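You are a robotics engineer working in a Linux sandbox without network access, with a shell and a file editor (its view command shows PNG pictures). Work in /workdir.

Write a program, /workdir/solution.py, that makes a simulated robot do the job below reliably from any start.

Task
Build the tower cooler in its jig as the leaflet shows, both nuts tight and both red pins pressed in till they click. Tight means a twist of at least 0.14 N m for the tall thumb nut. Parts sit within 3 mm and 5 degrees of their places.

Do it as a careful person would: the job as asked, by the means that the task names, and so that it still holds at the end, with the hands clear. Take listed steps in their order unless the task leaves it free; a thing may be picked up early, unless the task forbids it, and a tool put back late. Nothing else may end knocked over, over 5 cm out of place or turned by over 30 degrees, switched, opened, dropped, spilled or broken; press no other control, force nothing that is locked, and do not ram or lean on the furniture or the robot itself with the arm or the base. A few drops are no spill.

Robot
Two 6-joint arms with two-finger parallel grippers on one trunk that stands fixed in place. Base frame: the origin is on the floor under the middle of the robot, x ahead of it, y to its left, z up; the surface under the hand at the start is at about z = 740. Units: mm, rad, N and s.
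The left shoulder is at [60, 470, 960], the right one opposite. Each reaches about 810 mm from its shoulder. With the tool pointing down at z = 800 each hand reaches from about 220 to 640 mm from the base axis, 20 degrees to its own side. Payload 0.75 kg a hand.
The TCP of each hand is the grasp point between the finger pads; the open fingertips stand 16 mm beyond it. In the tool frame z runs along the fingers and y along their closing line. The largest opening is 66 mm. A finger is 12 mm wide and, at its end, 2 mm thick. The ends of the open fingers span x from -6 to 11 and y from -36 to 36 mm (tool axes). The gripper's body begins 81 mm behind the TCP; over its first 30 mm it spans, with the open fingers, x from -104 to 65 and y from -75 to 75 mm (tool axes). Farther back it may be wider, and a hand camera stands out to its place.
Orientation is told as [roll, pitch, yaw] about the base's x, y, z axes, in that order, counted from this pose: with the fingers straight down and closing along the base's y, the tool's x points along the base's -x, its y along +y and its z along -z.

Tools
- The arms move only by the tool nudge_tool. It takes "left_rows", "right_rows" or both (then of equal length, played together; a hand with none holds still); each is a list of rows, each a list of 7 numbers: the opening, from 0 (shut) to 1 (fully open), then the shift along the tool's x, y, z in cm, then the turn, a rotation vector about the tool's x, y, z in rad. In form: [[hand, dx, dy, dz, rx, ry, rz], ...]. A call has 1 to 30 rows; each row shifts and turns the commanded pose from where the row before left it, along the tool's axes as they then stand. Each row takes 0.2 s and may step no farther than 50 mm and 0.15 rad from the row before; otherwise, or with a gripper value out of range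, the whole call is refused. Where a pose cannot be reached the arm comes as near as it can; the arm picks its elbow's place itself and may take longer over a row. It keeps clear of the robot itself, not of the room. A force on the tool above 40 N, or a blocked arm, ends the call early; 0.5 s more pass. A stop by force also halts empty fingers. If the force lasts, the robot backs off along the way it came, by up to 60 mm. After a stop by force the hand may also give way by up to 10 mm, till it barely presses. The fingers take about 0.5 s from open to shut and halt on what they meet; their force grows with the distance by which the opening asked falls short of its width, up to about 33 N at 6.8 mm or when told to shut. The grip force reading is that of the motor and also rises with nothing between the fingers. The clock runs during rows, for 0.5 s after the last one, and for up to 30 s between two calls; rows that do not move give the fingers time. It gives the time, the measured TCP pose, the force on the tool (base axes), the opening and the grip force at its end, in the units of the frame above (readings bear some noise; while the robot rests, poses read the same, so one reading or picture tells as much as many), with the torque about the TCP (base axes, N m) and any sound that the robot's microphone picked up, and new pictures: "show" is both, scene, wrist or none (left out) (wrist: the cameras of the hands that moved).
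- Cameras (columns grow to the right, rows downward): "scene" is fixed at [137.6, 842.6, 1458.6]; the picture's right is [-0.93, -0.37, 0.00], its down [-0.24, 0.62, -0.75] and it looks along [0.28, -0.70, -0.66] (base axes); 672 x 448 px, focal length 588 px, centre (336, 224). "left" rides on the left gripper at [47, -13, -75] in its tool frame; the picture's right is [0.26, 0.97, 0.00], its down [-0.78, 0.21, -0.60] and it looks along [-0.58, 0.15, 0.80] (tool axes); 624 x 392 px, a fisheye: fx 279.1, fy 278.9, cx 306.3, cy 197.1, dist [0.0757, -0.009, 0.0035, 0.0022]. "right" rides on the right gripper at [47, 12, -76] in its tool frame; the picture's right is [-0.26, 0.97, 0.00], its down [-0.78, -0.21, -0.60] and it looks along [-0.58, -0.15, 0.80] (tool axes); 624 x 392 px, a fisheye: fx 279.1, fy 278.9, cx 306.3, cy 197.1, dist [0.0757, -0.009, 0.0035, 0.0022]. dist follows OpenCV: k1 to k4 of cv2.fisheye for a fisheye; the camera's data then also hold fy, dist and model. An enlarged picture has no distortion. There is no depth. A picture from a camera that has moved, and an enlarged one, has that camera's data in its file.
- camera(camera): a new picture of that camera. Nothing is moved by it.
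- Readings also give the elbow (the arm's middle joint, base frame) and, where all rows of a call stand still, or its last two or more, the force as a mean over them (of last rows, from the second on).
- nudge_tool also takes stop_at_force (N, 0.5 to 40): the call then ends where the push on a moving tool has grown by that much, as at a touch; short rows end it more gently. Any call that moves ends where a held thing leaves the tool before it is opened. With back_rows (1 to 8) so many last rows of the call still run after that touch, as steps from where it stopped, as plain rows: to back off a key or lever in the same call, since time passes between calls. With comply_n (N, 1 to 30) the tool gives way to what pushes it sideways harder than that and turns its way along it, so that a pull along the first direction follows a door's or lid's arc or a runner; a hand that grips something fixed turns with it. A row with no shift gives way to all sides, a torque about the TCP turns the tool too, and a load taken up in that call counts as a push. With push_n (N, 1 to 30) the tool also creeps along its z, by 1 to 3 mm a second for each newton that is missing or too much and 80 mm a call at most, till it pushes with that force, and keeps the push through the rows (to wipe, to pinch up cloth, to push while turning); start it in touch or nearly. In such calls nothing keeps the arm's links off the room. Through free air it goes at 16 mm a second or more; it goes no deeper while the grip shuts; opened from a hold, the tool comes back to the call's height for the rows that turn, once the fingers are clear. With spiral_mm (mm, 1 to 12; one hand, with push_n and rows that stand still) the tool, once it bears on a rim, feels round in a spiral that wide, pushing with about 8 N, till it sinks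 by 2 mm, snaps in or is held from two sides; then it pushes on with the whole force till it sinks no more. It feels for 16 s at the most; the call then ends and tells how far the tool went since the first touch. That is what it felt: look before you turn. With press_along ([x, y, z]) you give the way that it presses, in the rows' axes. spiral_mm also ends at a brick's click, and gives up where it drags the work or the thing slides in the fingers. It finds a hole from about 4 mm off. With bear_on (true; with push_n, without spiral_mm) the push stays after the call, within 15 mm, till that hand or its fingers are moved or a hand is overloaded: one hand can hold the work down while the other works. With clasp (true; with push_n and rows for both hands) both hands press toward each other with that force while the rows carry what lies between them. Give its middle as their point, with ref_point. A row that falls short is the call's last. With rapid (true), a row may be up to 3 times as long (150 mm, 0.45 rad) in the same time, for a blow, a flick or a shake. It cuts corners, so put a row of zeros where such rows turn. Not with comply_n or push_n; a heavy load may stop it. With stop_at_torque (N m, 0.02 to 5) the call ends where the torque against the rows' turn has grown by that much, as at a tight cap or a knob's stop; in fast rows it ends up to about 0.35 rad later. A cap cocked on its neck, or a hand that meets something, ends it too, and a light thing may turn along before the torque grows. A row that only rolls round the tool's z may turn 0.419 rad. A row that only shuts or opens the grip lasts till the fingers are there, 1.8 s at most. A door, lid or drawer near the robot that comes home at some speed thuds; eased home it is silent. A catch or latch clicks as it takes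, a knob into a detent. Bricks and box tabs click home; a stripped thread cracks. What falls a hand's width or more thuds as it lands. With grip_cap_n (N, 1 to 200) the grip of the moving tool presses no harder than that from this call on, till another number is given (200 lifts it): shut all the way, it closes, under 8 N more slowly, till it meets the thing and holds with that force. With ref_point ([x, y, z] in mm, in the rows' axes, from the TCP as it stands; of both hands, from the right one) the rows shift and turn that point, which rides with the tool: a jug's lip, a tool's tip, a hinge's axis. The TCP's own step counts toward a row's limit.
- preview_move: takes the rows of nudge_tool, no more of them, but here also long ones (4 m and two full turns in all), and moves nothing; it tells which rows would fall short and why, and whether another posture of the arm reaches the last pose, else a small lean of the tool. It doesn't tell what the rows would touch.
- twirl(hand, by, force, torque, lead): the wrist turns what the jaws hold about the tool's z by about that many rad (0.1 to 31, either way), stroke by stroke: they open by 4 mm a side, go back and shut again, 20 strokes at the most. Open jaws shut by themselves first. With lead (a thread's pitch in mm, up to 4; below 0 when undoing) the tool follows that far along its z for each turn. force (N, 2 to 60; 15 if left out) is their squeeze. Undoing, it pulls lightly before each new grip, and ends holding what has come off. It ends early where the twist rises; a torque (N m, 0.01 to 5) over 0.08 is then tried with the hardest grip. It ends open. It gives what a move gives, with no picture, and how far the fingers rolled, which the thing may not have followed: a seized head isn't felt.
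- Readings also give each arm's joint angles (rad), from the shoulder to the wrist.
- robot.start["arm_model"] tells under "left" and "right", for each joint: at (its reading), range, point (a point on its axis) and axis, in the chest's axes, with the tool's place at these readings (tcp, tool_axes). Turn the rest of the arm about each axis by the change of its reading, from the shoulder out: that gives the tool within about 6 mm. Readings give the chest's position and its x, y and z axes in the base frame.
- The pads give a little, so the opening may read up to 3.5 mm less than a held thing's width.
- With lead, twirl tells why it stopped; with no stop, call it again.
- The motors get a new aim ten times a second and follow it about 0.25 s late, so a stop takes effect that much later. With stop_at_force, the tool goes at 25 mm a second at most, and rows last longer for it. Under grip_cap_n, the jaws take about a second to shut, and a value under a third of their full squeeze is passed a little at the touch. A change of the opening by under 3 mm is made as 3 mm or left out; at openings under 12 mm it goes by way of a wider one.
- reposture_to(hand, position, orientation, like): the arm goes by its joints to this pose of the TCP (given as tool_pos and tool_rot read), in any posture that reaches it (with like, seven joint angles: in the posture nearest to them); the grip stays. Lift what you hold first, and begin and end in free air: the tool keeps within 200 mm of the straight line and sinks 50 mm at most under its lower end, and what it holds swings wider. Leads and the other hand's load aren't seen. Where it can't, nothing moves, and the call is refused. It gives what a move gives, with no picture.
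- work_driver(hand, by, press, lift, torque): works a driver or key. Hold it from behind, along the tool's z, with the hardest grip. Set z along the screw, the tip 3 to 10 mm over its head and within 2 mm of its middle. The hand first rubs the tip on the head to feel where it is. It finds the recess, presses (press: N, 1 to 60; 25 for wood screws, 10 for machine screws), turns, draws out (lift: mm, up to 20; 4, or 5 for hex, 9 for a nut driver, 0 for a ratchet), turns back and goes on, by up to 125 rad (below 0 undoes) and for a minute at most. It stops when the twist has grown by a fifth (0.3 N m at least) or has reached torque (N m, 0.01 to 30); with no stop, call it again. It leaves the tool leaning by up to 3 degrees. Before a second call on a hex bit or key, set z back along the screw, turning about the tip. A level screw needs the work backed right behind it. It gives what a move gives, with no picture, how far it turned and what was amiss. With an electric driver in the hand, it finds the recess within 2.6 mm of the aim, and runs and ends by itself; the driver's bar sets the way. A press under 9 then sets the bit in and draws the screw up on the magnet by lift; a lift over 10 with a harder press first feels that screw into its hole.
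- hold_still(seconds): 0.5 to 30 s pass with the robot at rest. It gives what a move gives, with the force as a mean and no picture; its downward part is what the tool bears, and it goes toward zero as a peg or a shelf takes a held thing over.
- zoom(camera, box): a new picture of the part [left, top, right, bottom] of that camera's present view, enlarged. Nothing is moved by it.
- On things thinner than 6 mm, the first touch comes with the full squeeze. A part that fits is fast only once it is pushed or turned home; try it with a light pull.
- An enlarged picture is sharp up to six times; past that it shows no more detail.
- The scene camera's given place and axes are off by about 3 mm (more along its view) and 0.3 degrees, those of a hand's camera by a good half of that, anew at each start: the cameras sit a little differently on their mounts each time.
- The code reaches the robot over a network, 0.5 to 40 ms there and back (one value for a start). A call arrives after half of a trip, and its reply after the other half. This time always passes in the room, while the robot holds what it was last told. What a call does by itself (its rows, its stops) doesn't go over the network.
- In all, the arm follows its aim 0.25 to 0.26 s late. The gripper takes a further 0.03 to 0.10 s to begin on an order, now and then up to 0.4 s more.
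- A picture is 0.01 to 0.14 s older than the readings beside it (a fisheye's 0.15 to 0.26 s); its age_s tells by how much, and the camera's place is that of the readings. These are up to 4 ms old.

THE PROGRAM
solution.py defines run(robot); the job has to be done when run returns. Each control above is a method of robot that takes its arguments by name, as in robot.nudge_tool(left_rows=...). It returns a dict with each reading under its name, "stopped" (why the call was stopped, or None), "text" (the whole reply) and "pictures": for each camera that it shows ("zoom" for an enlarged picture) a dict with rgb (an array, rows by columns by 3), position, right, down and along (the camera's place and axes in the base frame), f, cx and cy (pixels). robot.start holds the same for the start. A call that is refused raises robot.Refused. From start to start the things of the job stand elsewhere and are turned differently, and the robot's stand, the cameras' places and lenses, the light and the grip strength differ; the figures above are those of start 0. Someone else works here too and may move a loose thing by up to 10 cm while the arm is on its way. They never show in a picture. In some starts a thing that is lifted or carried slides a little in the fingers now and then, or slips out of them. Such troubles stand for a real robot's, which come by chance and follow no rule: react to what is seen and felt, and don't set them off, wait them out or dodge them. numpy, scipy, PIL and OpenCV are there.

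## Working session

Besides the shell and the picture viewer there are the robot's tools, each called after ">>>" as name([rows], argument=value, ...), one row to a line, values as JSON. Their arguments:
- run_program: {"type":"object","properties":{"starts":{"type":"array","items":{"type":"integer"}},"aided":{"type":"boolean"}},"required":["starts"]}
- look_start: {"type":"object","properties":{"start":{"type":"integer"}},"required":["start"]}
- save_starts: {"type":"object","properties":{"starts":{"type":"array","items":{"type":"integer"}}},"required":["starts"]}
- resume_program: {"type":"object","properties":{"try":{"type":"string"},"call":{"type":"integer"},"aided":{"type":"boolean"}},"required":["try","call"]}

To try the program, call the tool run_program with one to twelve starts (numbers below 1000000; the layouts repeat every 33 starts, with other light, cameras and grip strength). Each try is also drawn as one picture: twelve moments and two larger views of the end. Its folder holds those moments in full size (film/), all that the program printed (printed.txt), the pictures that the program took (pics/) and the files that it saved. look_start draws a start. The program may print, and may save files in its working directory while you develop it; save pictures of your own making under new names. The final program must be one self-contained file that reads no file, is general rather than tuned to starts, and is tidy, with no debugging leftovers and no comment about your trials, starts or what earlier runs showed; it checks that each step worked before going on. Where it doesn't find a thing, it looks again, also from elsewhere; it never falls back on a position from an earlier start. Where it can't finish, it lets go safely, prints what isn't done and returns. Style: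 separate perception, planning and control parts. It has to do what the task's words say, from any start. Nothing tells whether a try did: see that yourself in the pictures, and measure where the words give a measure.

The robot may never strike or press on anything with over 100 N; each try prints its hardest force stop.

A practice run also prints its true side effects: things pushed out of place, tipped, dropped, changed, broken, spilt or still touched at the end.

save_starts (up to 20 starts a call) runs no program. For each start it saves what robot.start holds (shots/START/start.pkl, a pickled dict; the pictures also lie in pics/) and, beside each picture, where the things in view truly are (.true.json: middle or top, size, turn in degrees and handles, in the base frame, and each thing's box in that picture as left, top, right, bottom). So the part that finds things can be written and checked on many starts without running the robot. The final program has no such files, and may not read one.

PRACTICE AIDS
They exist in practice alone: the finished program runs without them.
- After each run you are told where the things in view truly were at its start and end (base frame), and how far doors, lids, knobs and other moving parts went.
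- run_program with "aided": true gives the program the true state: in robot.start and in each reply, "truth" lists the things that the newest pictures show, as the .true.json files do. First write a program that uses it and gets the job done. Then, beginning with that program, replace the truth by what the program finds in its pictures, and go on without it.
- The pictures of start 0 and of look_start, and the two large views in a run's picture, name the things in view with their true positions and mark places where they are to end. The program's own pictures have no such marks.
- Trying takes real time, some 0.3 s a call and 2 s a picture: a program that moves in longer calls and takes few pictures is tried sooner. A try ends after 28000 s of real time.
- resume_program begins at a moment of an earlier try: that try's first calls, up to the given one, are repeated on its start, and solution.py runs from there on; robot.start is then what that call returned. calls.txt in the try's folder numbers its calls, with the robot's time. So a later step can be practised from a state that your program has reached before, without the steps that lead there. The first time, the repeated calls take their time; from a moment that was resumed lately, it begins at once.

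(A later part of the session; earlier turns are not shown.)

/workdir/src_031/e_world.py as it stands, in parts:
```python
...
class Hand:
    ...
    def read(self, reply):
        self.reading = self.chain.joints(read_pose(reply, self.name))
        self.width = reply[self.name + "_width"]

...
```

```bash
cd /workdir; sed -n 140,462p src/f_plan.py
```

```text
    levels = lowest + np.array([0, 25, 55, 90, 130, 175, 230, 300])
    for widening, level, backwards in itertools.product((0.08, 0.02, -0.03), levels, (False, True)):
        up, down = (straight(chain, T, rise(T, level, backwards), 10) for T in (A, B))
        path = up + between(chain, up[-1], down[-1]) + down[-2::-1] + [end]
        if free(path, widening):
            return path
    raise Mishap(f"no free way for the {hand.name} hand")


def present_grip(hand):
    """The grip in which the hand holds its load, as a list."""
    return [Grip(inv(hand.load.T), hand.width, 0)]


class Holds:
    """What it costs one hand to hold a kind of part at each of some poses, by each of its grips.

    The tool has to get to the given heights over the pose and `back` behind it. Reach is
    weighed at once; room is checked only for the holds that come into question.
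    Grips that are given have been taken already, and make do with less room."""

    def __init__(self, room, hand, kind, poses, heights, back, gap_mm, lean_weight, grips=None):
        self.room, self.hand, self.heights, self.back, self.gap = room, hand, heights, back, gap_mm
        self.grips, self.need = (kind.grips, 0.8) if grips is None else (grips, -0.7)
        self.parts = np.array(poses)[:, None] @ kind.twins
        self.tools = self.parts[:, None] @ np.array([grip.T for grip in self.grips])[:, None]
        lean = lean_of(self.tools)
        self.cost = np.where(lean < rad(80), lean_weight * lean ** 2, np.inf)
        for cost, tools in zip(self.cost, self.tools):
            able = np.isfinite(cost)
            cost[able] += np.max([hand.chain.strain(T) for T in self.stations(tools[able])], axis=0)
        for T in hand.shunned:
            near = np.linalg.norm(self.tools[..., :3, 3] - T[:3, 3], axis=-1) < 70
            self.cost += 6 * near * np.exp(4 * (np.einsum("...jk,jk", self.tools[..., :3, :3], T[:3, :3]) - 3))
        self.checked = np.zeros(self.cost.shape, bool)

    def stations(self, T):
        return [shift(z=h) @ T for h in self.heights] + ([T @ shift(z=-self.back)] if self.back else [])

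    def best(self):
        """The least cost for each pose and grip."""
        return self.cost.min(2)

    def cheapest(self, extra=0.0):
        """The index of the best hold, with an extra cost for each pose; None if there is none."""
        while True:
            costs = self.best() + np.reshape(extra, (-1, 1))
            place, grip = np.unravel_index(costs.argmin(), costs.shape)
            if not np.isfinite(costs.min()):
                return None
            if self.confirm(place, grip):
                return self.choice(place, grip)

    def choice(self, place, grip):
        return place, grip, int(self.cost[place, grip].argmin())

    def confirm(self, place, grip):
        """Whether the best twin's cost already counts its room; if not, it does from now on."""
        index, chain = self.choice(place, grip), self.hand.chain
        if self.checked[index]:
            return True
        room, width = 5.0, self.grips[grip].width
        tool, wide = self.tools[index], min(width + 2 * self.gap, FULL_OPENING)
        on_the_way = [(tool @ shift(z=-back), wide) for back in np.arange(14, self.back, 14)]
        for T, opening in [*itertools.product(self.stations(tool), (wide, width - 2)), *on_the_way]:
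            room = min(room, self.room.clearance(chain, chain.joints(T), opening, room)) if room > self.need else room
        self.cost[index] += ((5 - room) / 2.5) ** 2 if room > self.need else np.inf
        self.checked[index] = True
        return False


class Transfer:
    """One hand's move of a part from one of the `take` poses to one of the `put` poses, in one grip."""

    def __init__(self, take, put):
        self.take, self.put, self.hand = take, put, take.hand
        self.liking = np.array([grip.cost for grip in take.grips])

    def costs(self):
        """The cost for each pair of poses and each grip."""
        return self.take.best()[:, None] + self.put.best()[None] + self.liking

    def confirm(self, source, target, grip):
        return self.take.confirm(source, grip) and self.put.confirm(target, grip)

    def plan(self, source, target, grip, cost):
        index, part, chosen = self.take.choice(source, grip), self.take.parts[source, 0], self.take.grips[grip]
        grip = Grip(inv(part) @ self.take.tools[index], chosen.width, chosen.cost)
        return Move(self.hand, grip, self.put.parts[target, 0], cost)


class Move:
    """Which hand takes a part in which grip, and where it puts it."""

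    def __init__(self, hand, grip, target, cost):
        self.hand, self.grip, self.target, self.cost = hand, grip, target, cost


def cheapest(*stages):
    """The first move of the best chain, or None. A stage holds each hand's transfer, and ends where the next begins."""
    while True:
        costs, onward = [np.array([transfer.costs() for transfer in stage]) for stage in stages], [np.zeros(1)]
        for cost in costs[::-1]:
            onward.insert(0, (cost.min((0, 3)) + onward[0]).min(1))
        if not np.isfinite(onward[0][0]):
            return None
        source, chain = 0, []
        for stage, cost, rest in zip(stages, costs, onward[1:]):
            total = cost[:, source] + rest[:, None]
            which, target, grip = np.unravel_index(total.argmin(), total.shape)
            chain.append((stage[which], source, target, grip))
            source = target
        if all(transfer.confirm(*index) for transfer, *index in chain):
            return chain[0][0].plan(*chain[0][1:], float(onward[0][0]))


class Planner:
    """Chooses how to get a part to its seat."""

    BACK_OFF, PICK_GAP, RELEASE_GAP = 55.0, 5.0, 3.0

    def __init__(self, world, table):
        self.world, self.table = world, table

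    def taking(self, room, hand, kind, poses, lift=30.0):
        return Holds(room, hand, kind, poses, (0, lift), self.BACK_OFF, self.PICK_GAP, 2.0)

    def seating(self, room, hand, seat, target, grips=None):
        heights = seat.short, (seat.short + seat.entry) / 2, seat.entry + 25
        return Holds(room, hand, seat.kind, [target], heights, 0, self.RELEASE_GAP, 4.0, grips)

    def laying(self, room, hand, kind, poses, grips=None):
        return Holds(room, hand, kind, poses, (0, 30), 0, self.PICK_GAP, 2.0, grips)

    def free_spots(self, room, kind, near):
        """Yield points on the table that may have room for the kind, the nearest and roomiest first."""
        table, taken = self.table, np.ones(self.table.SIZE, np.uint8)
        for cloud in room.clouds:
            taken[table.cells(cloud)] = 0
        free = cv2.distanceTransform(cv2.erode(taken, np.ones((3, 3))), cv2.DIST_L2, 5) * table.CELL + table.CELL
        free = np.minimum(free, table.inland - 10)
        cost = np.linalg.norm(table.points[..., :2] - near[:2], axis=2)
        cost += 3 * np.maximum(kind.shape.radius + 30 - free, 0)
        cost[free < kind.shape.radius / 2 + 12] = np.inf
        while np.isfinite(cost.min()):
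            spot = table.points[np.unravel_index(cost.argmin(), cost.shape)]
            cost[np.linalg.norm(table.points - spot, axis=2) < 45] = np.inf
            yield spot

    def resting_poses(self, room, thing, near):
        """Where the thing could wait: a pipe in the rack, and any part at free spots, turned every way."""
        kind, poses, upward = thing.kind, [], thing.where()[2, 2]
        if kind is PIPE:
            slots = [self.world.all(RACK)[0].T @ shift(x, 0, 4.5) for x in RACK_PLACES]
            others = [pipe.where()[:3, 3] for pipe in self.world.all(PIPE) if pipe is not thing]
            poses = [W for W in slots if all(norm(other - W[:3, 3]) > 15 for other in others)]
            if upward > 0.7:
                return poses
        rests = kind.rests[:2 if kind is NUT or upward < -0.7 else 1]
        rests = rests + [UPRIGHT] * (kind is PIN and isinstance(thing.parent, Hand))
        if all(abs(rest[2, 2] - upward) > 0.6 for rest in rests):
            rests.append(kind.nearest_rest(thing.where()))
        for spot, rest in ((spot, rest) for spot in self.free_spots(room, kind, near) for rest in rests):
            middle = carry(rest, kind.shape.middle) * (1, 1, 0)
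            yaws = rad(np.arange(0, 360 / (len(kind.twins) if rest[2, 2] > 0.99 else 1), 22.5))
            turned = [pose(rot_z(yaw), spot - rot_z(yaw) @ middle) @ rest for yaw in yaws]
            poses += [W for W in turned
                      if room.distance(kind.shape, W, 9, 20) > 8 and self.table.carries(carry(W, kind.shape.corners))]
            if len(poses) > 80:
                break
        return poses

    def leaving_poses(self, room, thing):
        """Where a held thing could be left just as it leans now: at free spots, on the table or a little over it."""
        W, middle = thing.where(), thing.middle()
        W = shift(-middle[0], -middle[1], -carry(W, thing.shape.corners)[:, 2].min()) @ W
        spots = itertools.islice(self.free_spots(room, thing.kind, middle), 5)
        ways = itertools.product(spots, rad(np.arange(0, 360, 45)), (0, 8))
        return [pose(rot_z(yaw), spot + height * UP) @ W for spot, yaw, height in ways]

    def shut_in(self, thing, tower):
        """Whether no hand could take the thing once these clouds stand in the jig, even with all other parts gone."""
        later = Room(self.world, [other for other in self.world.things if other.kind in PARTS], more=tower)
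        return not any(self.taking(later, hand, thing.kind, [thing.where()]).cheapest() for hand in self.world.hands)

    def huddle(self, thing, shove):
        """The thing and, with `shove`, the loose parts that lie against it, which the fingers may push aside."""
        return [thing] + (neighbours(self.world, thing, 12) if shove else [])

    def pulls(self, thing, room):
        """The shifts along the table for which the thing has room."""
        W, middle = thing.where(), thing.middle()
        need = min(2.0, room.distance(thing.shape, W, 4, 20) - 1)

        def free(pull):
            roomy = room.distance(thing.shape, shift(*pull) @ W, 4, 20) > need
            return roomy and self.table.carries(np.array([middle + 1.2 * pull]))

        rays = [[rot_z(way)[:, 0] * length for length in range(10, 161, 10)] for way in rad(np.arange(0, 360, 15))]
        return np.reshape([pull for ray in rays for pull in list(itertools.takewhile(free, ray))[1:]], (-1, 3))

    def drag(self, thing, partway=False, shove=False):
        """For a thing that no grip reaches: a hand, its pose with the fingertips on the thing, and a level shift.

        Best is a shift to where the thing can be gripped. With `partway`, one toward the place that the hands
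        reach well will do; with `shove`, one that pushes other parts aside."""
        world, room = self.world, Room(self.world, self.huddle(thing, shove))
        pulls, spots, options = self.pulls(thing, room), thing.top_spots(), []
        for hand in world.hands if len(pulls) else ():
            if best_poke(room, hand, spots, (30 * UP, 0 * UP), 52)[1] is None:
                continue
            gain = norm(thing.middle()[:2] - self.meeting_place(hand))
            gain -= np.linalg.norm((thing.middle() + pulls)[:, :2] - self.meeting_place(hand), axis=1)
            options += [(60 - gain[index] / 10, hand, pulls[index]) for index in np.flatnonzero(gain * partway > 8)]
            for taker in world.hands:
                holds = self.taking(room, taker, thing.kind, [shift(*pull) @ thing.where() for pull in pulls])
                for hold in itertools.islice(iter(lambda: holds.cheapest(np.linalg.norm(pulls, axis=1) / 30), None), 3):
                    options.append((holds.cost[hold] + norm(pulls[hold[0]]) / 30, hand, pulls[hold[0]]))
                    holds.cost[np.linalg.norm(pulls - pulls[hold[0]], axis=1) < 25] = np.inf
        tried = []
        for _, hand, pull in sorted(options, key=lambda option: option[0]):
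            if len(tried) < 30 and all(other is not hand or norm(pull - before) > 18 for other, before in tried):
                tried.append((hand, pull))
                way = np.linspace(0 * pull, pull, int(norm(pull) / 22) + 2)
                T = best_poke(room, hand, spots, (30 * UP, *way), 52)[1]
                if T is not None:
                    return hand, T, pull
        return self.drag(thing, True, True) if partway and not shove else None

    @staticmethod
    def meeting_place(hand=None):
        """A point that both hands reach well, or this one a little better."""
        return np.array([310.0, -40.0 * hand.chain.side if hand else 0.0])

    def moves(self, thing, seat, tower=(), shove=False):
        """The best direct move of the thing to its seat, and a function for the best first move of a relay.

        `tower` holds the clouds of what will have been built between the relay's two moves."""
        world, kind = self.world, thing.kind
        room, later = Room(world, [thing]), Room(world, [thing], more=tower)
        about = Room(world, self.huddle(thing, shove))
        takes = [self.taking(about, hand, kind, [thing.where()], 45.0 if thing.parent else 30.0)
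                 for hand in world.hands]
        seats = [self.seating(later, hand, seat, world.all(JIG)[0].T @ seat.T) for hand in world.hands]

        def by_relay():
            reaching = [take.hand for take in takes if np.isfinite(take.cost).any()]
            poses = self.resting_poses(room, thing, self.meeting_place(reaching[0] if len(reaching) == 1 else None))
            if not poses:
                return None
            lays = [self.laying(room, hand, kind, poses) for hand in world.hands]
            retakes = [self.taking(later, hand, kind, poses) for hand in world.hands]
            first, second, last = (list(map(Transfer, *ends))
                                   for ends in ((takes, lays), (retakes, lays), (retakes, seats)))
            return cheapest(first, last) or cheapest(first, second, last)

        return cheapest(list(map(Transfer, takes, seats))), by_relay

    def choose(self, things, seat, shove=False):
        """One of the things, its next move (None if no grip reaches it), and whether that leads to the seat."""
        things = [thing for thing in things if not is_covered(self.world, thing)] or things
        options = [(thing, *self.moves(thing, seat, shove=shove)) for thing in things]
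        options.sort(key=lambda option: option[1].cost if option[1] else np.inf)
        first, direct, _ = options[0]
        if direct is None or direct.cost > 9:
            for thing, _, by_relay in options:
                move = by_relay()
                if move and (direct is None or move.cost + 3 < direct.cost):
                    return thing, move, False
        return (first, direct, True) if direct or shove else self.choose(things, seat, True)


def rolls_about(room, chain, axis, need):
    """The longest run of free tool poses that roll about the axis with the closing line nearly level."""
    tools = axis @ ROLLS
    angles, best = chain.joints(tools), []
    able = np.isfinite(chain.strain(tools)) & (np.abs(tools[:, 2, 1]) < np.sin(rad(10)))
    free = [ok and room.clearance(chain, q, NUT_HEAD + 5, 4) > need for ok, q in zip(able, angles)]
    for first in np.flatnonzero(free):
        run, after = [first], (first + 1) % len(ROLLS)
        while len(run) < 34 and free[after] and (angles[after, 5] - angles[run[-1], 5]) * chain.side > 0:
            run, after = run + [after], (after + 1) % len(ROLLS)
        best = max(best, run, key=len)
    return tools[best]


def best_stroke(world, nut, foot):
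    """The hand and the tool's poses for a long roll that turns the nut, with as little lean as reach allows.

    A deep grip well within reach is tried first, then ever tighter ones."""
    room, best = Room(world, [nut], spare=-1.5), (0.0, None, None)
    for height, reach, need, enough in ((25.5, 580, 2, 11), (29.5, 587, 2, 4), (29.5, 587, 1, 3),
                                        (30, 593, 1, 3), (31, 597, -0.5, 0)):
        for hand, side in itertools.product(world.hands, rad(np.arange(0, 360, 6))):
            axes = np.array([pose(rot_z(side) @ rot_y(lean) @ POINTING_DOWN, foot + height * UP)
                             for lean in rad(np.arange(40))])
            axes = axes @ shift(z=4 - FINGER_TIP)
            within = np.flatnonzero(hand.chain.span(axes) < reach)
            if len(within) and (within[0] or not side):
                tools = rolls_about(room, hand.chain, axes[within[0]], need)
                merit = min(len(tools) - 1, 24) * (1 - 1.5 * lean_of(axes[within[0]]) ** 2 - 0.003 * within[0])
                if merit > best[0]:
                    best = merit, hand, tools
        if best[0] > enough:
            break
    debug("stroke", height, reach, need, best[0])
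    return best[1:]


def best_poke(room, hand, points, shifts, most_lean):
    """The cost and the tool's pose at which the fingertips best bear on one of the points, with room for the shifts."""
    ways = itertools.product(*(rad(np.arange(0, end, by)) for end, by in ((most_lean + 1, 4), (360, 15), (360, 45))))
    turns = np.array([pose(rot_z(side) @ rot_y(lean) @ POINTING_DOWN @ rot_z(roll)) for lean, side, roll in ways])
    edges = np.c_[-np.tanh(turns[:, 2, :2] / 0.12) * (4.5, POKING_OPENING / 2 + 1), np.full(len(turns), FINGER_TIP)]
    turns[:, :3, 3] = -np.einsum("ijk,ik->ij", turns[:, :3, :3], edges)
    tools = np.concatenate([shift(*point) @ turns for point in points])
    cost = 6 * lean_of(tools) ** 2 + 12 * tools[:, 2, 1] ** 2
    cost += np.max([hand.chain.strain(shift(*by) @ tools) for by in shifts], axis=0)
    for index in np.argsort(cost)[:min(600, np.isfinite(cost).sum())]:
        postures = (hand.chain.joints(shift(*by) @ tools[index]) for by in shifts[::-1])
        if all(room.clearance(hand.chain, q, POKING_OPENING, 4) > 3 for q in postures):
            return cost[index], tools[index]
    return np.inf, None
```

```bash
cd /workdir; cat src/j_fasten.py; grep -h "slipped" runs/03[0-4]*/log.txt | wc -l; grep -H "slipped" runs/03[0-4]*/log.txt | cut -c1-140
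```

```text
# =====================================================================================
# Control: turning the nuts and pressing the pins
# =====================================================================================

class Thread:
    """How far a nut still has to go, and the twists (N m) that it has shown.

    The pads of a leaning hand rub on a free nut too, so only what goes beyond that counts."""

    PITCH, BEARING, FREE_RUNNING = 1.0, 0.15, 0.07

    def __init__(self, to_go):
        self.to_go, self.running, self.bearing = to_go, [], []

    def rubbing(self, lean):
        if len(self.running) < 3:
            return 0.35 * np.sin(lean)
        return min(np.median(self.running[-40:]), 0.04 + 0.45 * np.sin(lean))

    def twist(self):
        """The twist that two sweeps have shown."""
        return sorted(self.bearing)[-2] if len(self.bearing) > 1 else 0.0

    def is_tight(self):
        """Whether the twist is over the 0.14 N m asked for; at first a good deal more is tried for."""
        return self.twist() >= np.interp(len(self.bearing), (2, 14, 50), (0.22, 0.17, 0.145))


def wring(arm, thread, T, span):
    """Turn a nut from T till it is tight or the fingers come off it: by long strokes till it bears,
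    then by sweeps of a few degrees, in which the pads do not creep and the twist can be read."""
    def squeeze_and_roll(opening, start, end, **options):
        if arm.hand.width < NUT_HEAD - 9:
            return 0.0
        stopped = arm.roll(opening, end, **options)["stopped"]
        debug("wrung", round(thread.to_go, 2), round(np.degrees(end - start)), round(arm.twist(), 3), arm.hand.width, arm.reply[arm.name + "_grasp_force"], arm.force(), bool(stopped))
        if stopped or arm.hand.width < NUT_HEAD - 9:
            return 0.11
        thread.to_go -= thread.PITCH * 0.95 * np.cos(lean) * (end - start) / (2 * np.pi)
        return (arm.twist() - thread.rubbing(lean)) * (1 + 0.6 * np.sin(lean))

    wide, lean, doubt, first = NUT_HEAD + 6, lean_of(T), len(thread.bearing[:2]), thread.to_go
    arm.poise(T)
    for dry in range(8):
        arm.roll(wide, (-1) ** dry * min(span / 2, rad(20)))
        if arm.centre(T) < 1.5 and dry > 1:
            break
    while (not thread.is_tight() and arm.hand.width > NUT_HEAD - 9
           and thread.to_go > min(first, 0) - 3 and len(thread.bearing) < 90):
        sweeps = len(thread.bearing)
        short = doubt and (span > rad(35) or sweeps % 3 == 2)
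        start = rad((-12, 0, -6)[sweeps % 3]) if short else -span / 2
        arm.roll(wide, start)
        arm.centre(T @ shift(z=1.5 * (sweeps > 12)))
        if short:
            twist = max(squeeze_and_roll(0.0, start + angle, start + angle + rad(4)) for angle in rad([0, 4, 8]))
        else:
            opening = NUT_HEAD - 4.5 if thread.to_go > first - 1 > 3 else 0.0
            limit = thread.BEARING * (1 + bool(doubt)) + thread.rubbing(lean)
            twist = squeeze_and_roll(opening, start, span / 2, stop_at_torque=limit)
        if doubt:
            doubt = 2 if twist > thread.FREE_RUNNING else doubt - 1
            thread.bearing = thread.bearing + [twist] if doubt or thread.to_go < 0.5 else []
        elif twist > 0.1 or arm.hand.width < NUT_HEAD - 3 or thread.to_go < -1.2:
            doubt = 1
        else:
            thread.running.append(arm.twist())
    arm.roll(wide, 0.0)
    debug("twists", round(thread.to_go, 2), round(thread.rubbing(lean), 2), np.round(thread.bearing, 2))


def turn_nut(handler, seat, thread):
    """Set the fingers round the nut, turn it till it feels tight, and take them off again."""
    world, jig, nut = handler.world, handler.jig, handler.tower.parts[seat]
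    hand, tools = best_stroke(world, nut, (jig.T @ seat.home)[:3, 3])
    if hand is None:
        raise Stuck("there is no room to turn a nut")
    span = rad(5) * (len(tools) - 1)
    middle, arm = inv(jig.T) @ tools[0] @ pose(rot_z(span / 2)), handler.scout.call(hand)
    debug("screw", hand.name, np.degrees(span), np.degrees(lean_of(middle)))
    arm.opening = NUT_HEAD + 6
    arm.travel(Room(world), arm.chain.joints(jig.T @ middle @ shift(z=-38)))
    for _ in range(6):
        handler.see_closely(arm, nut)
        T = jig.T @ shift(*np.clip((nut.T - nut.home)[:2, 3], -1, 1)) @ middle
        for back in (26, 18, 11, 6, 2, 0):
            arm.ease(T @ shift(z=-back), back < 18)
        wring(arm, thread, T, min(span, rad(120)))
        arm.line(T @ shift(z=-38), 60, rest=1)
        if thread.is_tight():
            return
    raise Mishap("the nut has not become tight")


def screw_down(handler, seat):
    """Tighten the nut that stands on its stud, and see from the side that it has come down."""
    nut = handler.tower.parts[seat]
    nut.thread = nut.thread or Thread(seat.travel)
    for allowed in (1.3, 2.5, 4.0):
        turn_nut(handler, seat, nut.thread)
        handler.inspect(seat, aslant=rad(48))
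        debug("nut height", handler.tower.height(seat))
        if handler.tower.height(seat) < allowed:
            print(f"the nut is tight, with a twist of {nut.thread.twist():.2f} N m")
            return
        nut.thread.to_go, nut.thread.bearing = handler.tower.height(seat), []
    raise Mishap("the nut has not come down")


def press_home(handler, seat):
    """Press the pin that stands in its hole till it clicks, and see that it is down."""
    if not any(arm.clicks for arm in handler.scout.arms):
        handler.poke(seat, (8, 14, 20, 25, 29, 33))
    if not any(arm.clicks for arm in handler.scout.arms):
        raise Mishap("the pin has not clicked")
    if not handler.inspect(seat) and handler.tower.height(seat) > 4.5:
        raise Mishap("the pin has not gone down")
    print("the pin has clicked")
55
runs/030_start0/log.txt:[581 796] TROUBLE Mishap('the aluminium pack slipped out of the left hand')
runs/030_start0/log.txt:[634 877] TROUBLE Mishap('the aluminium pack slipped out of the left hand')
runs/030_start0/log.txt:[829 1139] TROUBLE Mishap('the fan slipped out of the right hand')
runs/030_start0/log.txt:[935 1296] TROUBLE Mishap('the red pin slipped out of the right hand')
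runs/030_start1/log.txt:[191 228] TROUBLE Mishap('the bridge slipped out of the right hand')
runs/030_start1/log.txt:[242 302] TROUBLE Mishap('the thumb nut slipped out of the right hand')
runs/030_start1/log.txt:[558 763] TROUBLE Mishap('the copper pack slipped out of the left hand')
runs/030_start12/log.txt:[332 437] TROUBLE Mishap('the thumb nut slipped out of the right hand')
runs/030_start12/log.txt:[610 846] TROUBLE Mishap('the aluminium pack slipped out of the left hand')
runs/030_start12/log.txt:[888 1169] TROUBLE Mishap('the red pin slipped out of the right hand')
runs/030_start13/log.txt:[48 89] TROUBLE Mishap('the base slipped out of the right hand')
runs/030_start13/log.txt:[590 870] TROUBLE Mishap('the copper pack slipped out of the left hand')
runs/030_start13/log.txt:[700 1019] TROUBLE Mishap('the aluminium pack slipped out of the left hand')
runs/030_start13/log.txt:[877 1228] TROUBLE Mishap('the aluminium pack slipped out of the right hand')
runs/030_start13/log.txt:[960 1333] TROUBLE Mishap('the fan slipped out of the right hand')
runs/030_start13/log.txt:[1127 1556] TROUBLE Mishap('the red pin slipped out of the right hand')
runs/030_start14/log.txt:[335 450] TROUBLE Mishap('the thumb nut slipped out of the right hand')
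runs/030_start15/log.txt:[195 246] TROUBLE Mishap('the bridge slipped out of the right hand')
runs/030_start15/log.txt:[279 420] TROUBLE Mishap('the thumb nut slipped out of the left hand')
runs/030_start15/log.txt:[394 644] TROUBLE Mishap('the thumb nut slipped out of the right hand')
runs/030_start15/log.txt:[637 993] TROUBLE Mishap('the aluminium pack slipped out of the left hand')
runs/030_start15/log.txt:[802 1202] TROUBLE Mishap('the cover slipped out of the left hand')
runs/030_start15/log.txt:[962 1411] TROUBLE Mishap('the red pin slipped out of the right hand')
runs/030_start15/log.txt:[1044 1520] TROUBLE Mishap('the red pin slipped out of the right hand')
runs/030_start17/log.txt:[49 93] TROUBLE Mishap('the base slipped out of the right hand')
runs/030_start17/log.txt:[624 845] TROUBLE Mishap('the aluminium pack slipped out of the left hand')
runs/030_start17/log.txt:[779 1067] TROUBLE Mishap('the cover slipped out of the left hand')
runs/030_start19/log.txt:[470 660] TROUBLE Mishap('the copper pack slipped out of the left hand')
runs/030_start19/log.txt:[558 766] TROUBLE Mishap('the aluminium pack slipped out of the right hand')
runs/030_start19/log.txt:[648 892] TROUBLE Mishap('the aluminium pack slipped out of the left hand')
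runs/030_start19/log.txt:[669 941] TROUBLE Mishap('the aluminium pack slipped out of the left hand')
runs/030_start19/log.txt:[760 1066] TROUBLE Mishap('the aluminium pack slipped out of the left hand')
runs/030_start19/log.txt:[907 1257] TROUBLE Mishap('the red pin slipped out of the right hand')
runs/030_start7/log.txt:[173 209] TROUBLE Mishap('the bridge slipped out of the right hand')
runs/030_start7/log.txt:[195 251] TROUBLE Mishap('the bridge slipped out of the right hand')
runs/030_start7/log.txt:[470 712] TROUBLE Mishap('the copper pack slipped out of the left hand')
runs/030_start7/log.txt:[683 946] TROUBLE Mishap('the aluminium pack slipped out of the right hand')
runs/030_start7/log.txt:[854 1151] TROUBLE Mishap('the red pin slipped out of the right hand')
runs/030_start8/log.txt:[141 178] TROUBLE Mishap('the heat pipe slipped out of the right hand')
runs/031_start35/log.txt:[56 107] TROUBLE Mishap('the base slipped out of the right hand') 
runs/031_start35/log.txt:[506 738] TROUBLE Mishap('the copper pack slipped out of the left hand') 
runs/031_start35/log.txt:[691 953] TROUBLE Mishap('the aluminium pack slipped out of the right hand') 
runs/031_start38/log.txt:[67 117] TROUBLE Mishap('the base slipped out of the right hand') 
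runs/031_start38/log.txt:[699 994] TROUBLE Mishap('the aluminium pack slipped out of the left hand') 
runs/031_start43/log.txt:[912 1244] TROUBLE Mishap('the red pin slipped out of the right hand') 
runs/031_start44/log.txt:[777 1039] TROUBLE Mishap('the aluminium pack slipped out of the left hand') 
runs/031_start49/log.txt:[210 246] TROUBLE Mishap('the thumb nut slipped out of the right hand') 
runs/031_start49/log.txt:[811 1098] TROUBLE Mishap('the copper pack slipped out of the left hand') 
runs/031_start49/log.txt:[904 1205] TROUBLE Mishap('the aluminium pack slipped out of the left hand') 
runs/031_start8/log.txt:[320 489] TROUBLE Mishap('the thumb nut slipped out of the right hand') 
runs/031_start8/log.txt:[969 1670] TROUBLE Mishap('the aluminium pack slipped out of the left hand') 
runs/032_start8/log.txt:[191 385] TROUBLE Mishap('the copper pack slipped out of the right hand') 
runs/034_start140/log.txt:[402 595] TROUBLE Mishap('the thumb nut slipped out of the right hand') 
runs/034_start67/log.txt:[49 88] TROUBLE Mishap('the aluminium pack slipped out of the right hand') 
runs/034_start82/log.txt:[624 869] TROUBLE Mishap('the aluminium pack slipped out of the left hand') 
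```

```bash
cd /workdir; cat /tmp/a.py; grep -v "  at \|blob" runs/034_start73/log.txt | awk -F'[][ ]' '$2>=225 && $2<=278' | cut -c1-200 | grep -v centre; python3 /tmp/a.py 034_start73:268:276; sed -n 272,277p runs/034_start73/calls.txt | cut -c1-400
```

```text
import pickle, numpy as np, sys
np.set_printoptions(precision=2,suppress=True,linewidth=220)
def show(run,a,b):
    for n,name,cmd,goal,rd,head,trail,F,T,load in pickle.load(open(f'/workdir/runs/{run}/arm.pkl','rb')):
        if a<=n<=b: print(n,name[0],'cmd-rd',np.degrees(cmd-rd),'trail',np.degrees(trail),'goal-rd',np.degrees(goal-rd),head.astype(int),F)
    print(np.degrees(rd))
for a in sys.argv[1:]:
    r,x,y=a.split(':'); show(r,int(x),int(y))
[225 279] jig fit 0.54 290 [406.18   0.37 739.96]
[225 279] pick fit thumb nut 0.54 262 [-0.7  0.3  0.3 -0.1 -0.6  0.1]
[226 280]   eased [-2.49 -2.17 -0.32] 1.5
[227 280]   eased [-2.97 -1.8   1.15] 1.4
[228 281]   eased [-1.46 -1.03 -0.17] 0.1
[229 282]   eased [ 0.53  0.14 -0.39] 1.2
[230 283]   eased [ 0.84 -0.46  1.08] 1.0
[231 283]   eased [ 0.85 -0.57 -0.02] 1.9
[236 291] wrung 6.3 120 0.012 20.5 16.2 [ 0.5 -0.4  0.3] False
[238 296] wrung 5.98 120 0.052 20.7 16.3 [ 2.9 -4.1  1.3] False
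[240 302] wrung 5.67 120 0.039 20.7 16.5 [ 0.1 -0.1  0. ] False
[242 307] wrung 5.35 120 0.084 20.7 15.7 [-0.9  2.   1.6] False
[244 312] wrung 5.03 120 0.052 20.3 33.3 [ 1.7 -2.9  1.6] False
[246 318] wrung 4.72 120 0.02 20.5 32.8 [-1.7  3.1  0.2] False
[248 323] wrung 4.4 120 0.058 20.3 33.0 [ 0.3 -0.7  0. ] False
[250 328] wrung 4.08 120 0.009 20.3 32.5 [ 0.2  0.4 -0.3] False
[252 334] wrung 3.77 120 0.029 20.3 33.1 [ 2.4 -3.9  1. ] False
[254 338] wrung 3.45 120 0.03 20.3 32.5 [-0.7  2.7  0.5] False
[256 344] wrung 3.13 120 0.028 20.3 32.9 [0.2 1.4 0.7] False
[258 350] wrung 2.82 120 0.065 20.5 33.2 [ 0.2  1.2 -0.2] False
[260 356] wrung 2.5 120 0.049 20.5 33.2 [ 1.5 -1.2 -0.2] False
[262 361] wrung 2.18 120 0.046 20.3 33.9 [-3.   6.1  0.8] False
[264 368] wrung 1.87 120 0.035 20.3 33.4 [0.2 1.2 2.3] False
[266 373] wrung 1.55 120 0.045 20.5 32.4 [-0.8  2.   0.3] False
[268 378] wrung 1.23 120 0.038 20.3 33.1 [-1.8  3.3  0. ] False
[270 384] wrung 0.92 120 0.045 20.5 33.1 [-2.3  2.7 -0.6] False
[272 389] wrung 0.6 120 0.081 20.5 32.4 [-2.1  3.2  0. ] False
[274 395] EXTRA nudge_tool {'stopped in row 12 (left hand)': 'the force on the tool passed its limit at 51 N (the readings are from after the stop); the commanded pose is now the measured one'}
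[274 395] STOPPED nudge_tool stopped in row 12 (left hand): the force on the tool passed its limit at 51 N (the readings are from after the stop); the commanded pose is now the measured one
[275 396] TROUBLE Mishap('the left arm was stopped: stopped in row 12 (left hand): the force on the tool passed its limit at 51 N (the readings are from after the stop); the commanded pose is now the 
[278 398] jig fit 0.54 186 [406.24   0.33 739.98]
[278 398] seated fit 0.97 17 [-0.9 -0.3  5.7  0.1 -0.4 -0.1]
[278 398] stroke 25.5 580 2 24.0
[278 398] screw left 160.0 0.0818211617053714
268 l cmd-rd [ 0.03 -1.47 -0.49  0.02 -0.   -0.3 ] trail [ 0.12 -0.35 -0.1  -0.1  -0.2  -0.15] goal-rd [ 0.    0.17 -0.2   0.01 -0.03 -0.3 ] [ 1  1  1 -1 -1 -1] [-1.8, 3.3, 0.0]
269 l cmd-rd [ 0.03 -1.46 -0.41  0.01  0.    0.8 ] trail [ 0.12 -0.35 -0.1  -0.1  -0.2  -0.15] goal-rd [-0.    0.18 -0.13 -0.   -0.02  0.8 ] [ 1  1  1 -1 -1 -1] [0.6, -1.5, -1.5]
270 l cmd-rd [ 0.   -1.48 -0.36  0.16 -0.04 -0.85] trail [ 0.12 -0.35 -0.1  -0.1  -0.2  -0.15] goal-rd [-0.04  0.16 -0.09  0.14 -0.02 -0.85] [ 1  1  1 -1 -1 -1] [-2.3, 2.7, -0.6]
271 l cmd-rd [-0.01 -1.57 -0.06  0.13 -0.33  0.48] trail [ 0.12 -0.35 -0.1  -0.1  -0.2  -0.15] goal-rd [-0.05  0.07  0.22  0.12 -0.31  0.48] [ 1  1  1 -1 -1 -1] [0.0, 2.1, 0.2]
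272 l cmd-rd [ 0.03 -1.55 -0.08  0.04 -0.27 -0.9 ] trail [ 0.12 -0.35 -0.1  -0.1  -0.2  -0.15] goal-rd [-0.02  0.09  0.13  0.02 -0.17 -0.9 ] [ 1  1  1 -1 -1 -1] [-2.1, 3.2, 0.0]
273 l cmd-rd [-0.05 -1.54 -0.11  0.12  0.01  0.26] trail [ 0.12 -0.35 -0.1  -0.1  -0.2  -0.15] goal-rd [-0.1   0.1   0.11  0.1   0.11  0.26] [ 1  1  1 -1 -1 -1] [0.1, -0.3, -0.2]
274 l cmd-rd [-0.02 -1.44 -0.65  0.1  -3.84 -4.97] trail [ 0.12 -0.35 -0.1  -0.1  -0.2  -0.15] goal-rd [-0.06  0.2  -0.47  0.08 -3.81 -4.97] [ 1  1  1 -1 -1 -1] [-2.9, 5.0, 9.3]
[ -0.27 -30.57 124.18   1.56  85.71  56.01]
272 388.8 s nudge_tool
273 390.7 s nudge_tool
274 394.9 s nudge_tool
275 395.6 s reposture_to
276 396.4 s reposture_to
277 397.7 s nudge_tool
```

```bash
cd /workdir; grep -n "passed its limit" -B14 -A5 runs/034_start67/log.txt | grep -v "blob" | cut -c1-220 | head -40;  grep -n "out of reach" -B8 -A5 runs/034_start71/log.txt | grep -v "blob" | cut -c1-320 | head -30; grep -h "passed its limit" runs/03*/log.txt | grep STOPPED | cut -c1-130
```

```text
610-[552 815]   eased [ 0.67 -0.04  0.59] 1.5
611-[552 815]   at [0.74 0.07 0.25] [ 0.33 -0.22 -0.09] [2.2 1.1 1.5] 49.3
612-[553 816]   eased [ 0.67 -0.03  3.39] 5.3
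613-[553 816]   at [0.75 0.07 0.05] [ 0.33 -0.22 -0.09] [-0.1 -1.5  5.3] 49.3
614-[553 816]   at [0.75 0.07 0.05] [ 0.33 -0.22 -0.09] [-0.1 -1.5  5.3] 49.3
615-[556 818] jig fit 0.43 319 [460.8  -99.69 739.99]
616-[556 818] seated fit 0.78 500 [-0.8 -0.2  0.2 -0.1  0.2  0.1]
617-[557 818] CHECKPOINT 8 call 557 cpu 80 wall 1122
618-[557 818] MOVE copper pack [439.1  251.1  744.16] left direct 6.4 lean 42.0 42.0
619-[560 830] pick fit copper pack 0.87 500 [-0.7  0.5 -0.   0.  -0.   0.1]
620-[562 831]   eased [-0.87  0.55 -0.98] 2.1
621-[563 832]   eased [-0.74  0.53 -0.76] 2.4
622-[564 833]   eased [ 0.01 -0.28 -0.57] 2.1
623-[565 834]   eased [-0.43  0.7   0.94] 9.2
624:[566 834] EXTRA nudge_tool {'stopped in row 1 (left hand)': 'the force on the tool passed its limit at 40 N (the readings are from after the stop); the commanded pose is now the measured one'}
625:[566 834] STOPPED nudge_tool stopped in row 1 (left hand): the force on the tool passed its limit at 40 N (the readings are from after the stop); the commanded pose is now the measured one
626:[567 835] TROUBLE Mishap('the left arm was stopped: stopped in row 1 (left hand): the force on the tool passed its limit at 40 N (the readings are from after the stop); the commanded pose is now the measured one') 
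627-[571 843] jig fit 0.6 383 [460.88 -99.79 739.99]
628-[571 843] seated fit 0.88 478 [-0.7 -0.2  0.1  0.3 -0.3  0. ]
629-[571 843] MOVE copper pack [438.4  251.1  744.16] left direct 6.4 lean 42.0 42.0
630-[573 850] pick fit copper pack 0.88 500 [-0.4 -0.7  0.  -0.  -0.   0.8]
631-[575 852]   eased [ 0.45 -0.7   1.16] 2.2
262-[224 265]   at [-0.86  2.57 15.82] [ 0.41 -0.13  0.02] [-4.5 -5.4  6.7] 43.2
263-[225 268] rubbed 3.5
264-[225 268]   at [-1.94 -0.95 11.41] [-0.39  0.03  0.01] [-3.9 -1.6 -2.4] 43.2
265-[225 268]   at [-1.94 -0.95 11.41] [-0.39  0.03  0.01] [-3.9 -1.6 -2.4] 43.2
266-[228 270] jig fit 0.66 500 [457.31  -4.65 740.15]
267-[228 270] seated fit 0.68 500 [ 0.  -0.9  0.8  1.  -0.1  0. ]
268-[229 270] CHECKPOINT 5 call 229 cpu 32 wall 405
269-[229 270] MOVE thumb nut [ 498.04 -526.76  751.01] right direct 7.2 lean 29.0 65.0
270:[230 277] EXTRA nudge_tool {'right hand out of reach, approached as far as the arm can': 'row 24 (row 24: joint 5 at its end (1 is at the shoulder); short by 12.0 mm and 0.07 rad)'}
271:[231 278] TROUBLE Mishap('the right arm was stopped: out of reach') 
272-[235 284] jig fit 0.68 500 [457.33  -4.63 740.16]
273-[235 284] seated fit 0.65 471 [ 0.2 -0.8  0.4  1.4 -0.1  0. ]
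274-[235 284] MOVE thumb nut [ 497.9  -526.73  751.01] right direct 7.2 lean 29.0 65.0
276-[237 289] second opinion 0.63 (0.37, np.float64(10.0), 3)
[576 802] STOPPED nudge_tool stopped in row 1 (left hand): the force on the tool passed its limit at 40 N (the readings are from a
[66 122] STOPPED nudge_tool stopped in row 17 (right hand): the force on the tool passed its limit at 40 N (the readings are from 
[134 252] STOPPED nudge_tool stopped in row 22 (right hand): the force on the tool passed its limit at 40 N (the readings are from
[48 84] STOPPED nudge_tool stopped in row 18 (right hand): the force on the tool passed its limit at 40 N (the readings are from a
[111 223] STOPPED nudge_tool stopped in row 3 (left hand): the force on the tool passed its limit at 40 N (the readings are from a
[566 834] STOPPED nudge_tool stopped in row 1 (left hand): the force on the tool passed its limit at 40 N (the readings are from a
[274 395] STOPPED nudge_tool stopped in row 12 (left hand): the force on the tool passed its limit at 51 N (the readings are from 
```

```bash
cd /workdir; cat > /tmp/c4.py <<'E'
import glob,re,numpy as np
n=0
for f in sorted(glob.glob('/workdir/runs/03[0-4]*/log.txt')):
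    L=open(f).read().split('\n')
    for i,l in enumerate(L):
        if 'pick fit' in l:
            E=[]; j=i+1
            while 'eased' in L[j]: E.append(L[j]); j+=1
            if E and ('gripped' in L[j] or 'EXTRA' in L[j]):
                n+=1; F=[float(e.split()[-1]) for e in E]
                if F[-1]>min(F[0],4)+4.5:
                    mv=[m for m in L[max(0,i-6):i] if 'MOVE' in m]
                    print(f.split('/')[-2],l.split(']')[0],l.split('pick fit')[1][:14],mv[-1].split('lean')[1] if mv else '',E[-1].split('eased')[1],'|',L[j].split(']',1)[1][:70])
print(n)
E
python3 /tmp/c4.py
```

```text
030_start0 [569 785  aluminium pac  14.0 14.0  [-0.96  0.95 -1.57] 9.4 |  gripped 48.8 33.2 [ 0.5  0.9  1.5 -0.1  0.  -0. ]
030_start1 [250 317  thumb nut 0.6  29.0 65.0  [0.15 0.85 1.06] 7.5 |  gripped 20.7 25.3 [-0.3 -0.1 -0.9  0.2 -0.1 -0.1]
030_start1 [345 475  thumb nut 0.6  19.0 90.0  [ 1.07 -0.7   1.84] 6.4 |  gripped 20.9 25.0 [-1.   0.1 -1.3 -0.3 -0.  -0.2]
030_start1 [549 754  copper pack 0  42.0 42.0  [1.03 0.07 1.49] 7.4 |  gripped 49.2 24.5 [-2.4 -0.3  0.6  0.  -0.   0.1]
030_start1 [570 798  copper pack 0  42.0 42.0  [0.73 0.19 2.33] 8.5 |  EXTRA nudge_tool {'stopped in row 1 (left hand)': 'the force on the t
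030_start1 [688 925  aluminium pac  42.0 42.0  [ 2.49 -1.29  0.98] 5.7 |  gripped 49.0 24.6 [-1.6  1.4  0.3 -0.1 -0.3 -0.2]
030_start1 [802 1055  cover 0.85 50  42.0 42.0  [0.96 1.55 2.27] 8.5 |  gripped 49.0 25.0 [-3.1  2.3 -0.5 -0.6 -0.3  0.2]
030_start1 [907 1167  red pin 0.74    [0.54 0.07 2.29] 7.4 |  EXTRA nudge_tool {'heard': 'snap'}
030_start12 [365 514  thumb nut 0.7  50.0 130.0  [ 3.25 -4.65  3.84] 8.8 |  gripped 20.4 21.3 [-2.1 -3.3 -3.4  0.6 -0.2  0.2]
030_start12 [792 1072  cover 0.9 500  28.0 28.0  [2.66 0.39 2.06] 7.9 |  gripped 49.4 20.4 [-1.5  1.2 -1.4 -0.2 -0.4 -0. ]
030_start12 [948 1275  red pin 0.8 1   [0.98 0.99 3.17] 12.4 |  EXTRA nudge_tool {'heard': 'snap'}
030_start14 [488 698  copper pack 0  42.0 42.0  [0.93 2.12 2.56] 8.7 |  gripped 49.0 33.4 [-0.7 -0.3 -2.3 -0.2 -0.3 -0.3]
030_start14 [655 878  aluminium pac  42.0 42.0  [0.3  2.43 2.4 ] 8.7 |  gripped 48.6 33.3 [-0.1 -0.5 -3.  -0.4 -0.3 -0.5]
030_start14 [683 905  cover 0.85 50  42.0 42.0  [1.88 1.67 3.25] 6.2 |  gripped 48.6 33.1 [-3.1  0.9 -0.8 -0.3 -0.3 -0.1]
030_start15 [560 910  copper pack 0  35.0 35.0  [ 0.12 -0.93  1.58] 8.9 |  gripped 49.2 33.1 [-3.2  0.1  0.2  0.1 -0.2 -0.1]
030_start17 [730 994  aluminium pac  21.0 21.0  [ 0.07 -1.1   1.4 ] 5.7 |  gripped 49.0 23.1 [-0.6 -1.6 -1.2  0.5 -0.3  0.6]
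030_start19 [985 1371  red pin 0.8 2  15.0 90.0  [ 0.66 -0.35  0.23] 8.8 |  gripped 12.2 33.2 [ 0.5  0.   1.9 -0.1 -0.  -0.4]
030_start7 [481 746  copper pack 0  14.0 14.0  [-0.91  0.98 -1.6 ] 8.1 |  gripped 49.0 33.1 [ 0.3  0.8  2.  -0.1  0.  -0.1]
031_start35 [497 728  copper pack 0  28.0 28.0  [-0.77 -0.06 -2.33] 2.9 |  gripped 49.0 32.8 [-0.3 -0.6  2.6  0.1  0.3 -0. ]
031_start35 [553 812  aluminium pac  14.0 14.0  [-0.14  0.15 -0.32] 7.5 |  gripped 48.7 32.8 [ 0.4  1.1  0.3 -0.1  0.1  0.4]
031_start36 [588 827  aluminium pac  0.0 0.0  [-2.63  1.48 -0.07] 6.1 |  gripped 48.9 27.1 [ 0.6  0.8  0.2 -0.  -0.1 -0.3]
031_start37 [755 1013  aluminium pac  42.0 42.0  [2.28 0.97 2.22] 6.8 |  gripped 49.0 23.8 [-2.1  2.2 -1.  -0.3 -0.   0. ]
031_start38 [989 1325  red pin 0.81    [0.23 0.9  3.62] 6.8 |  EXTRA nudge_tool {'heard': 'snap'}
031_start39 [593 864  copper pack 0  21.0 21.0  [ 0.53 -0.87 -0.71] 7.8 |  gripped 49.4 22.8 [-0.9  0.4  0.4 -0.  -0.1  0.1]
031_start39 [961 1256  red pin 0.85    [0.2  0.36 0.18] 8.6 |  EXTRA nudge_tool {'heard': 'snap'}
031_start43 [816 1127  cover 0.87 50  21.0 21.0  [-0.89 -1.45  1.29] 6.6 |  gripped 49.1 23.7 [ 0.4 -1.2 -1.6  0.2 -0.2  0.4]
031_start43 [1023 1398  red pin 0.85   45.0 135.0  [ 2.96 -0.21  2.82] 8.7 |  gripped 12.5 24.1 [-3.3  1.4 -0.9 -0.1 -0.2 -0. ]
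031_start51 [39 82  base 0.64 500  28.0 28.0  [ 0.43  0.5  -0.08] 5.1 |  gripped 51.7 32.6 [ 0.4  1.7 -0.1 -0.2  0.  -0.1]
031_start51 [708 931  cover 0.91 50  14.0 14.0  [ 0.52 -0.1   0.89] 5.6 |  gripped 49.4 33.0 [-2.3 -0.9 -0.7  0.4 -0.5  0.2]
031_start8 [789 1237  aluminium pac  7.0 7.0  [0.54 0.41 0.3 ] 5.5 |  gripped 48.8 32.1 [ 0.9 -2.1 -0.   0.2  0.   0.2]
033_start8 [62 130  cover 0.83 50  42.0 42.0  [3.01 0.75 2.42] 7.4 |  gripped 48.9 31.8 [-4.7 -0.5  0.7  0.1 -0.3  0.3]
034_start173 [985 1341  red pin 0.86   18.0 100.0  [2.76 1.32 1.5 ] 10.0 |  gripped 12.5 27.8 [-2.3  0.5  0.  -0.2  0.  -0.2]
034_start67 [255 366  thumb nut 0.5  29.0 65.0  [-0.28  0.02 -0.24] 7.8 |  gripped 20.6 21.1 [ 0.8  0.2  0.9 -0.1 -0.   0. ]
034_start67 [560 830  copper pack 0  42.0 42.0  [-0.43  0.7   0.94] 9.2 |  EXTRA nudge_tool {'stopped in row 1 (left hand)': 'the force on the t
034_start67 [775 1054  cover 0.84 50  42.0 42.0  [-0.19  3.08  1.55] 6.0 |  gripped 49.0 20.7 [-1.6  1.  -1.  -0.3 -0.2 -0.1]
034_start70 [455 672  copper pack 0  0.0 0.0  [ 0.25 -0.12 -1.37] 7.9 |  gripped 49.2 32.5 [-0.1  1.3  1.3 -0.2  0.1 -0.1]
034_start70 [645 870  aluminium pac  42.0 42.0  [1.29 1.56 2.58] 7.8 |  gripped 48.8 32.6 [-2.1  2.7 -2.  -0.4 -0.2 -0.1]
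034_start75 [457 660  copper pack 0  21.0 21.0  [ 0.14 -0.01  1.45] 7.9 |  gripped 49.2 29.9 [-2.9  1.7 -0.5 -0.2 -0.5 -0.2]
034_start75 [647 861  cover 0.83 50  21.0 21.0  [ 0.   -0.63  2.24] 10.6 |  gripped 49.2 30.1 [-0.2 -0.1 -2.3  0.2  0.1  0.1]
034_start81 [620 870  copper pack 0  35.0 35.0  [-1.16 -1.23  2.03] 9.8 |  gripped 49.3 22.5 [-2.9 -0.7 -0.2 -0.  -0.4 -0.1]
034_start81 [1009 1340  red pin 0.72    [0.05 1.12 1.56] 12.4 |  EXTRA nudge_tool {'heard': 'snap'}
034_start83 [536 745  aluminium pac  0.0 0.0  [-2.45 -0.76  0.18] 5.7 |  gripped 48.8 22.9 [ 0.2 -0.9 -0.3 -0.1 -0.1  0.2]
034_start83 [690 912  cover 0.8 500  7.0 7.0  [-0.45  0.09  1.18] 6.5 |  gripped 49.2 23.0 [-1.2  2.2 -1.2  0.  -0.1 -0.1]
797
```

```bash
cd /workdir; cat src/c_kinematics.py; grep -n "def fingers_at" -B22 -A12 src/*.py | head -70
```

```text
# =====================================================================================
# Kinematics of one arm
# =====================================================================================

POINTING_DOWN = np.diag([-1.0, 1, -1])


def read_pose(reply, hand):
    R = Rotation.from_euler("xyz", reply[hand + "_tool_rot"]).as_matrix() @ POINTING_DOWN
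    return pose(R, reply[hand + "_tool_pos"])


def camera_pose(picture):
    u, _, v = np.linalg.svd(np.array([picture["right"], picture["down"], picture["along"]]).T)
    return pose(u @ v, picture["position"])


class Chain:
    """Shoulder, elbow and a spherical wrist, always in the posture with the elbow up."""

    UPPER, CRANK, FORE, HAND = np.hypot(300, 60), np.arctan2(60, 300), 300.0, 200.0
    REACH = 599.0
    LOW = np.array([-2.9, -1.7, 0.2, -2.75, 0.2, -3.0])
    HIGH = np.array([2.9, 1.2, 2.8, 2.75, 2.12, 3.0])

    def __init__(self, hand, offset):
        self.side, self.offset = 1 if hand == "right" else -1, offset
        self.shoulder = np.array([60.0, -470.0 * self.side, 960.0])

    def links(self, q):
        """The forearm's frame, the tool's pose, and each joint's axis and a point on it."""
        s = self.side
        swing = rot_z(s * q[0])
        elbow = self.shoulder + swing @ rot_y(q[1]) @ (60.0, 0, 300.0)
        fore = swing @ rot_y(q[1] + q[2])
        wrist = elbow + self.FORE * fore[:, 2]
        rolled = fore @ rot_z(s * q[3])
        R = rolled @ rot_y(q[4]) @ rot_z(s * q[5])
        axes = [s * UP, swing[:, 1], swing[:, 1], s * fore[:, 2], rolled[:, 1], s * R[:, 2]]
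        points = [self.shoulder, self.shoulder, elbow, wrist, wrist, wrist]
        return pose(fore, elbow), pose(R, wrist + self.HAND * R[:, 2]), np.array(axes), np.array(points)

    def pose(self, q):
        return self.links(q)[1]

    def slopes(self, q):
        """The tool's step, in its own axes, for a turn of each joint."""
        _, T, axes, points = self.links(q)
        return np.c_[np.cross(axes, T[:3, 3] - points) @ T[:3, :3], axes @ T[:3, :3]].T

    def span(self, T):
        return np.linalg.norm(T[..., :3, 3] - self.HAND * T[..., :3, 2] - self.shoulder, axis=-1)

    def joints(self, T, reach=605.5):
        """The angles for one pose or an array of them; a wrist beyond the reach is drawn in."""
        x, y, z = np.moveaxis(T[..., :3, 3] - self.HAND * T[..., :3, 2] - self.shoulder, -1, 0)
        d = np.clip(self.span(T), 50, reach)
        swing = np.arctan2(y, x)
        lift = np.arctan2(np.hypot(x, y), z) - self.CRANK - np.arccos(
            (self.UPPER ** 2 + d * d - self.FORE ** 2) / (2 * self.UPPER * d))
        bend = self.CRANK + np.arccos((d * d - self.UPPER ** 2 - self.FORE ** 2) / (2 * self.UPPER * self.FORE))
        ca, sa, cp, sp = np.cos(swing), np.sin(swing), np.cos(lift + bend), np.sin(lift + bend)
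        fore = np.stack([ca * cp, sa * cp, -sp, -sa, ca, 0 * ca, ca * sp, sa * sp, cp], -1)
        M = fore.reshape(*fore.shape[:-1], 3, 3) @ T[..., :3, :3]
        return np.stack([self.side * swing, lift, bend, self.side * np.arctan2(M[..., 1, 2], M[..., 0, 2]),
                         np.arccos(np.clip(M[..., 2, 2], -1, 1)),
                         self.side * np.arctan2(M[..., 2, 1], -M[..., 2, 0])], -1)

    def strain(self, T):
        """How awkward the posture is: 0 when easy, infinite out of reach."""
        q, spare = self.joints(T) - self.offset.value, self.REACH - self.span(T)
        room = np.minimum(q - self.LOW, self.HIGH - q)
        cost = (np.maximum(1 - room / 0.3, 0) ** 2).sum(-1) * 2 + np.maximum(1 - spare / 30, 0) ** 3 * 6
        return np.where((room.min(-1) > 0) & (spare > 0), cost + 0.25 * q[..., 3] ** 2, np.inf)
src/b_parts.py-108-
src/b_parts.py-109-
src/b_parts.py-110-def finger_shape():
src/b_parts.py-111-    """The finger on the tool's +y side, shut: solids between cross sections (z, x limits, y limits)."""
src/b_parts.py-112-    sections = [(FINGER_TIP, (-5.3, 5.3), (0, 2)), (-30, (-20, 17.5), (3.3, 22.3)), (-45, (-25, 28), (4.5, 24.7)),
src/b_parts.py-113-                (-58, (-26, 25), (5.5, 25.3)), (-58.1, (-20, 20), (6, 25.3)), (-72, (-20, 20), (6.5, 25.3))]
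src/b_parts.py-114-    corners = [[(x, y, z) for x in xs for y in ys] for z, xs, ys in sections]
src/b_parts.py-115-    return Shape().hull(corners[0] + corners[1]).hull(sum(corners[1:4], [])).hull(corners[4] + corners[5])
src/b_parts.py-116-
src/b_parts.py-117-
src/b_parts.py-118-def palm_shape():
src/b_parts.py-119-    """The rest of the gripper: rail, camera, bracket and wrist."""
src/b_parts.py-120-    shape = Shape().box(20, 75, (-96, -73)).box((-27, 33), 75, (-102, -96)).box((20, 42), 18, (-92, -80))
src/b_parts.py-121-    shape.box((41, 66), 24, (-93, -70)).box((-106, 0), 24, (-150, -98))
src/b_parts.py-122-    return shape.rod((0, 0, -100), (0, 0, -135), 30).rod((0, 0, -135), (0, 0, -235), 42)
src/b_parts.py-123-
src/b_parts.py-124-
src/b_parts.py-125-FINGERS = [finger_shape().done(), Shape().add(finger_shape(), np.diag([1.0, -1, 1, 1])).done()]
src/b_parts.py-126-PALM = palm_shape().done()
src/b_parts.py-127-FOREARM = Shape().rod((0, 0, 0), (0, 0, 300), 40).done()
src/b_parts.py-128-
src/b_parts.py-129-
src/b_parts.py:130:def fingers_at(opening):
src/b_parts.py-131-    return [(finger, shift(y=side * opening / 2)) for finger, side in zip(FINGERS, (1, -1))]
src/b_parts.py-132-
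src/b_parts.py-133-
src/b_parts.py-134-class Grip:
src/b_parts.py-135-    """The tool's pose in a part's axes, the width between the pads, and how little it is liked."""
src/b_parts.py-136-
src/b_parts.py-137-    def __init__(self, T, width, cost):
src/b_parts.py-138-        self.T, self.width, self.cost = T, width, cost
src/b_parts.py-139-
src/b_parts.py-140-
src/b_parts.py-141-def grips(spot, closing, width, leans, bite=0.0, cost=0.0, down=(0, 0, -1.0)):
src/b_parts.py-142-    """Grips that lean by these degrees about the closing line.
```

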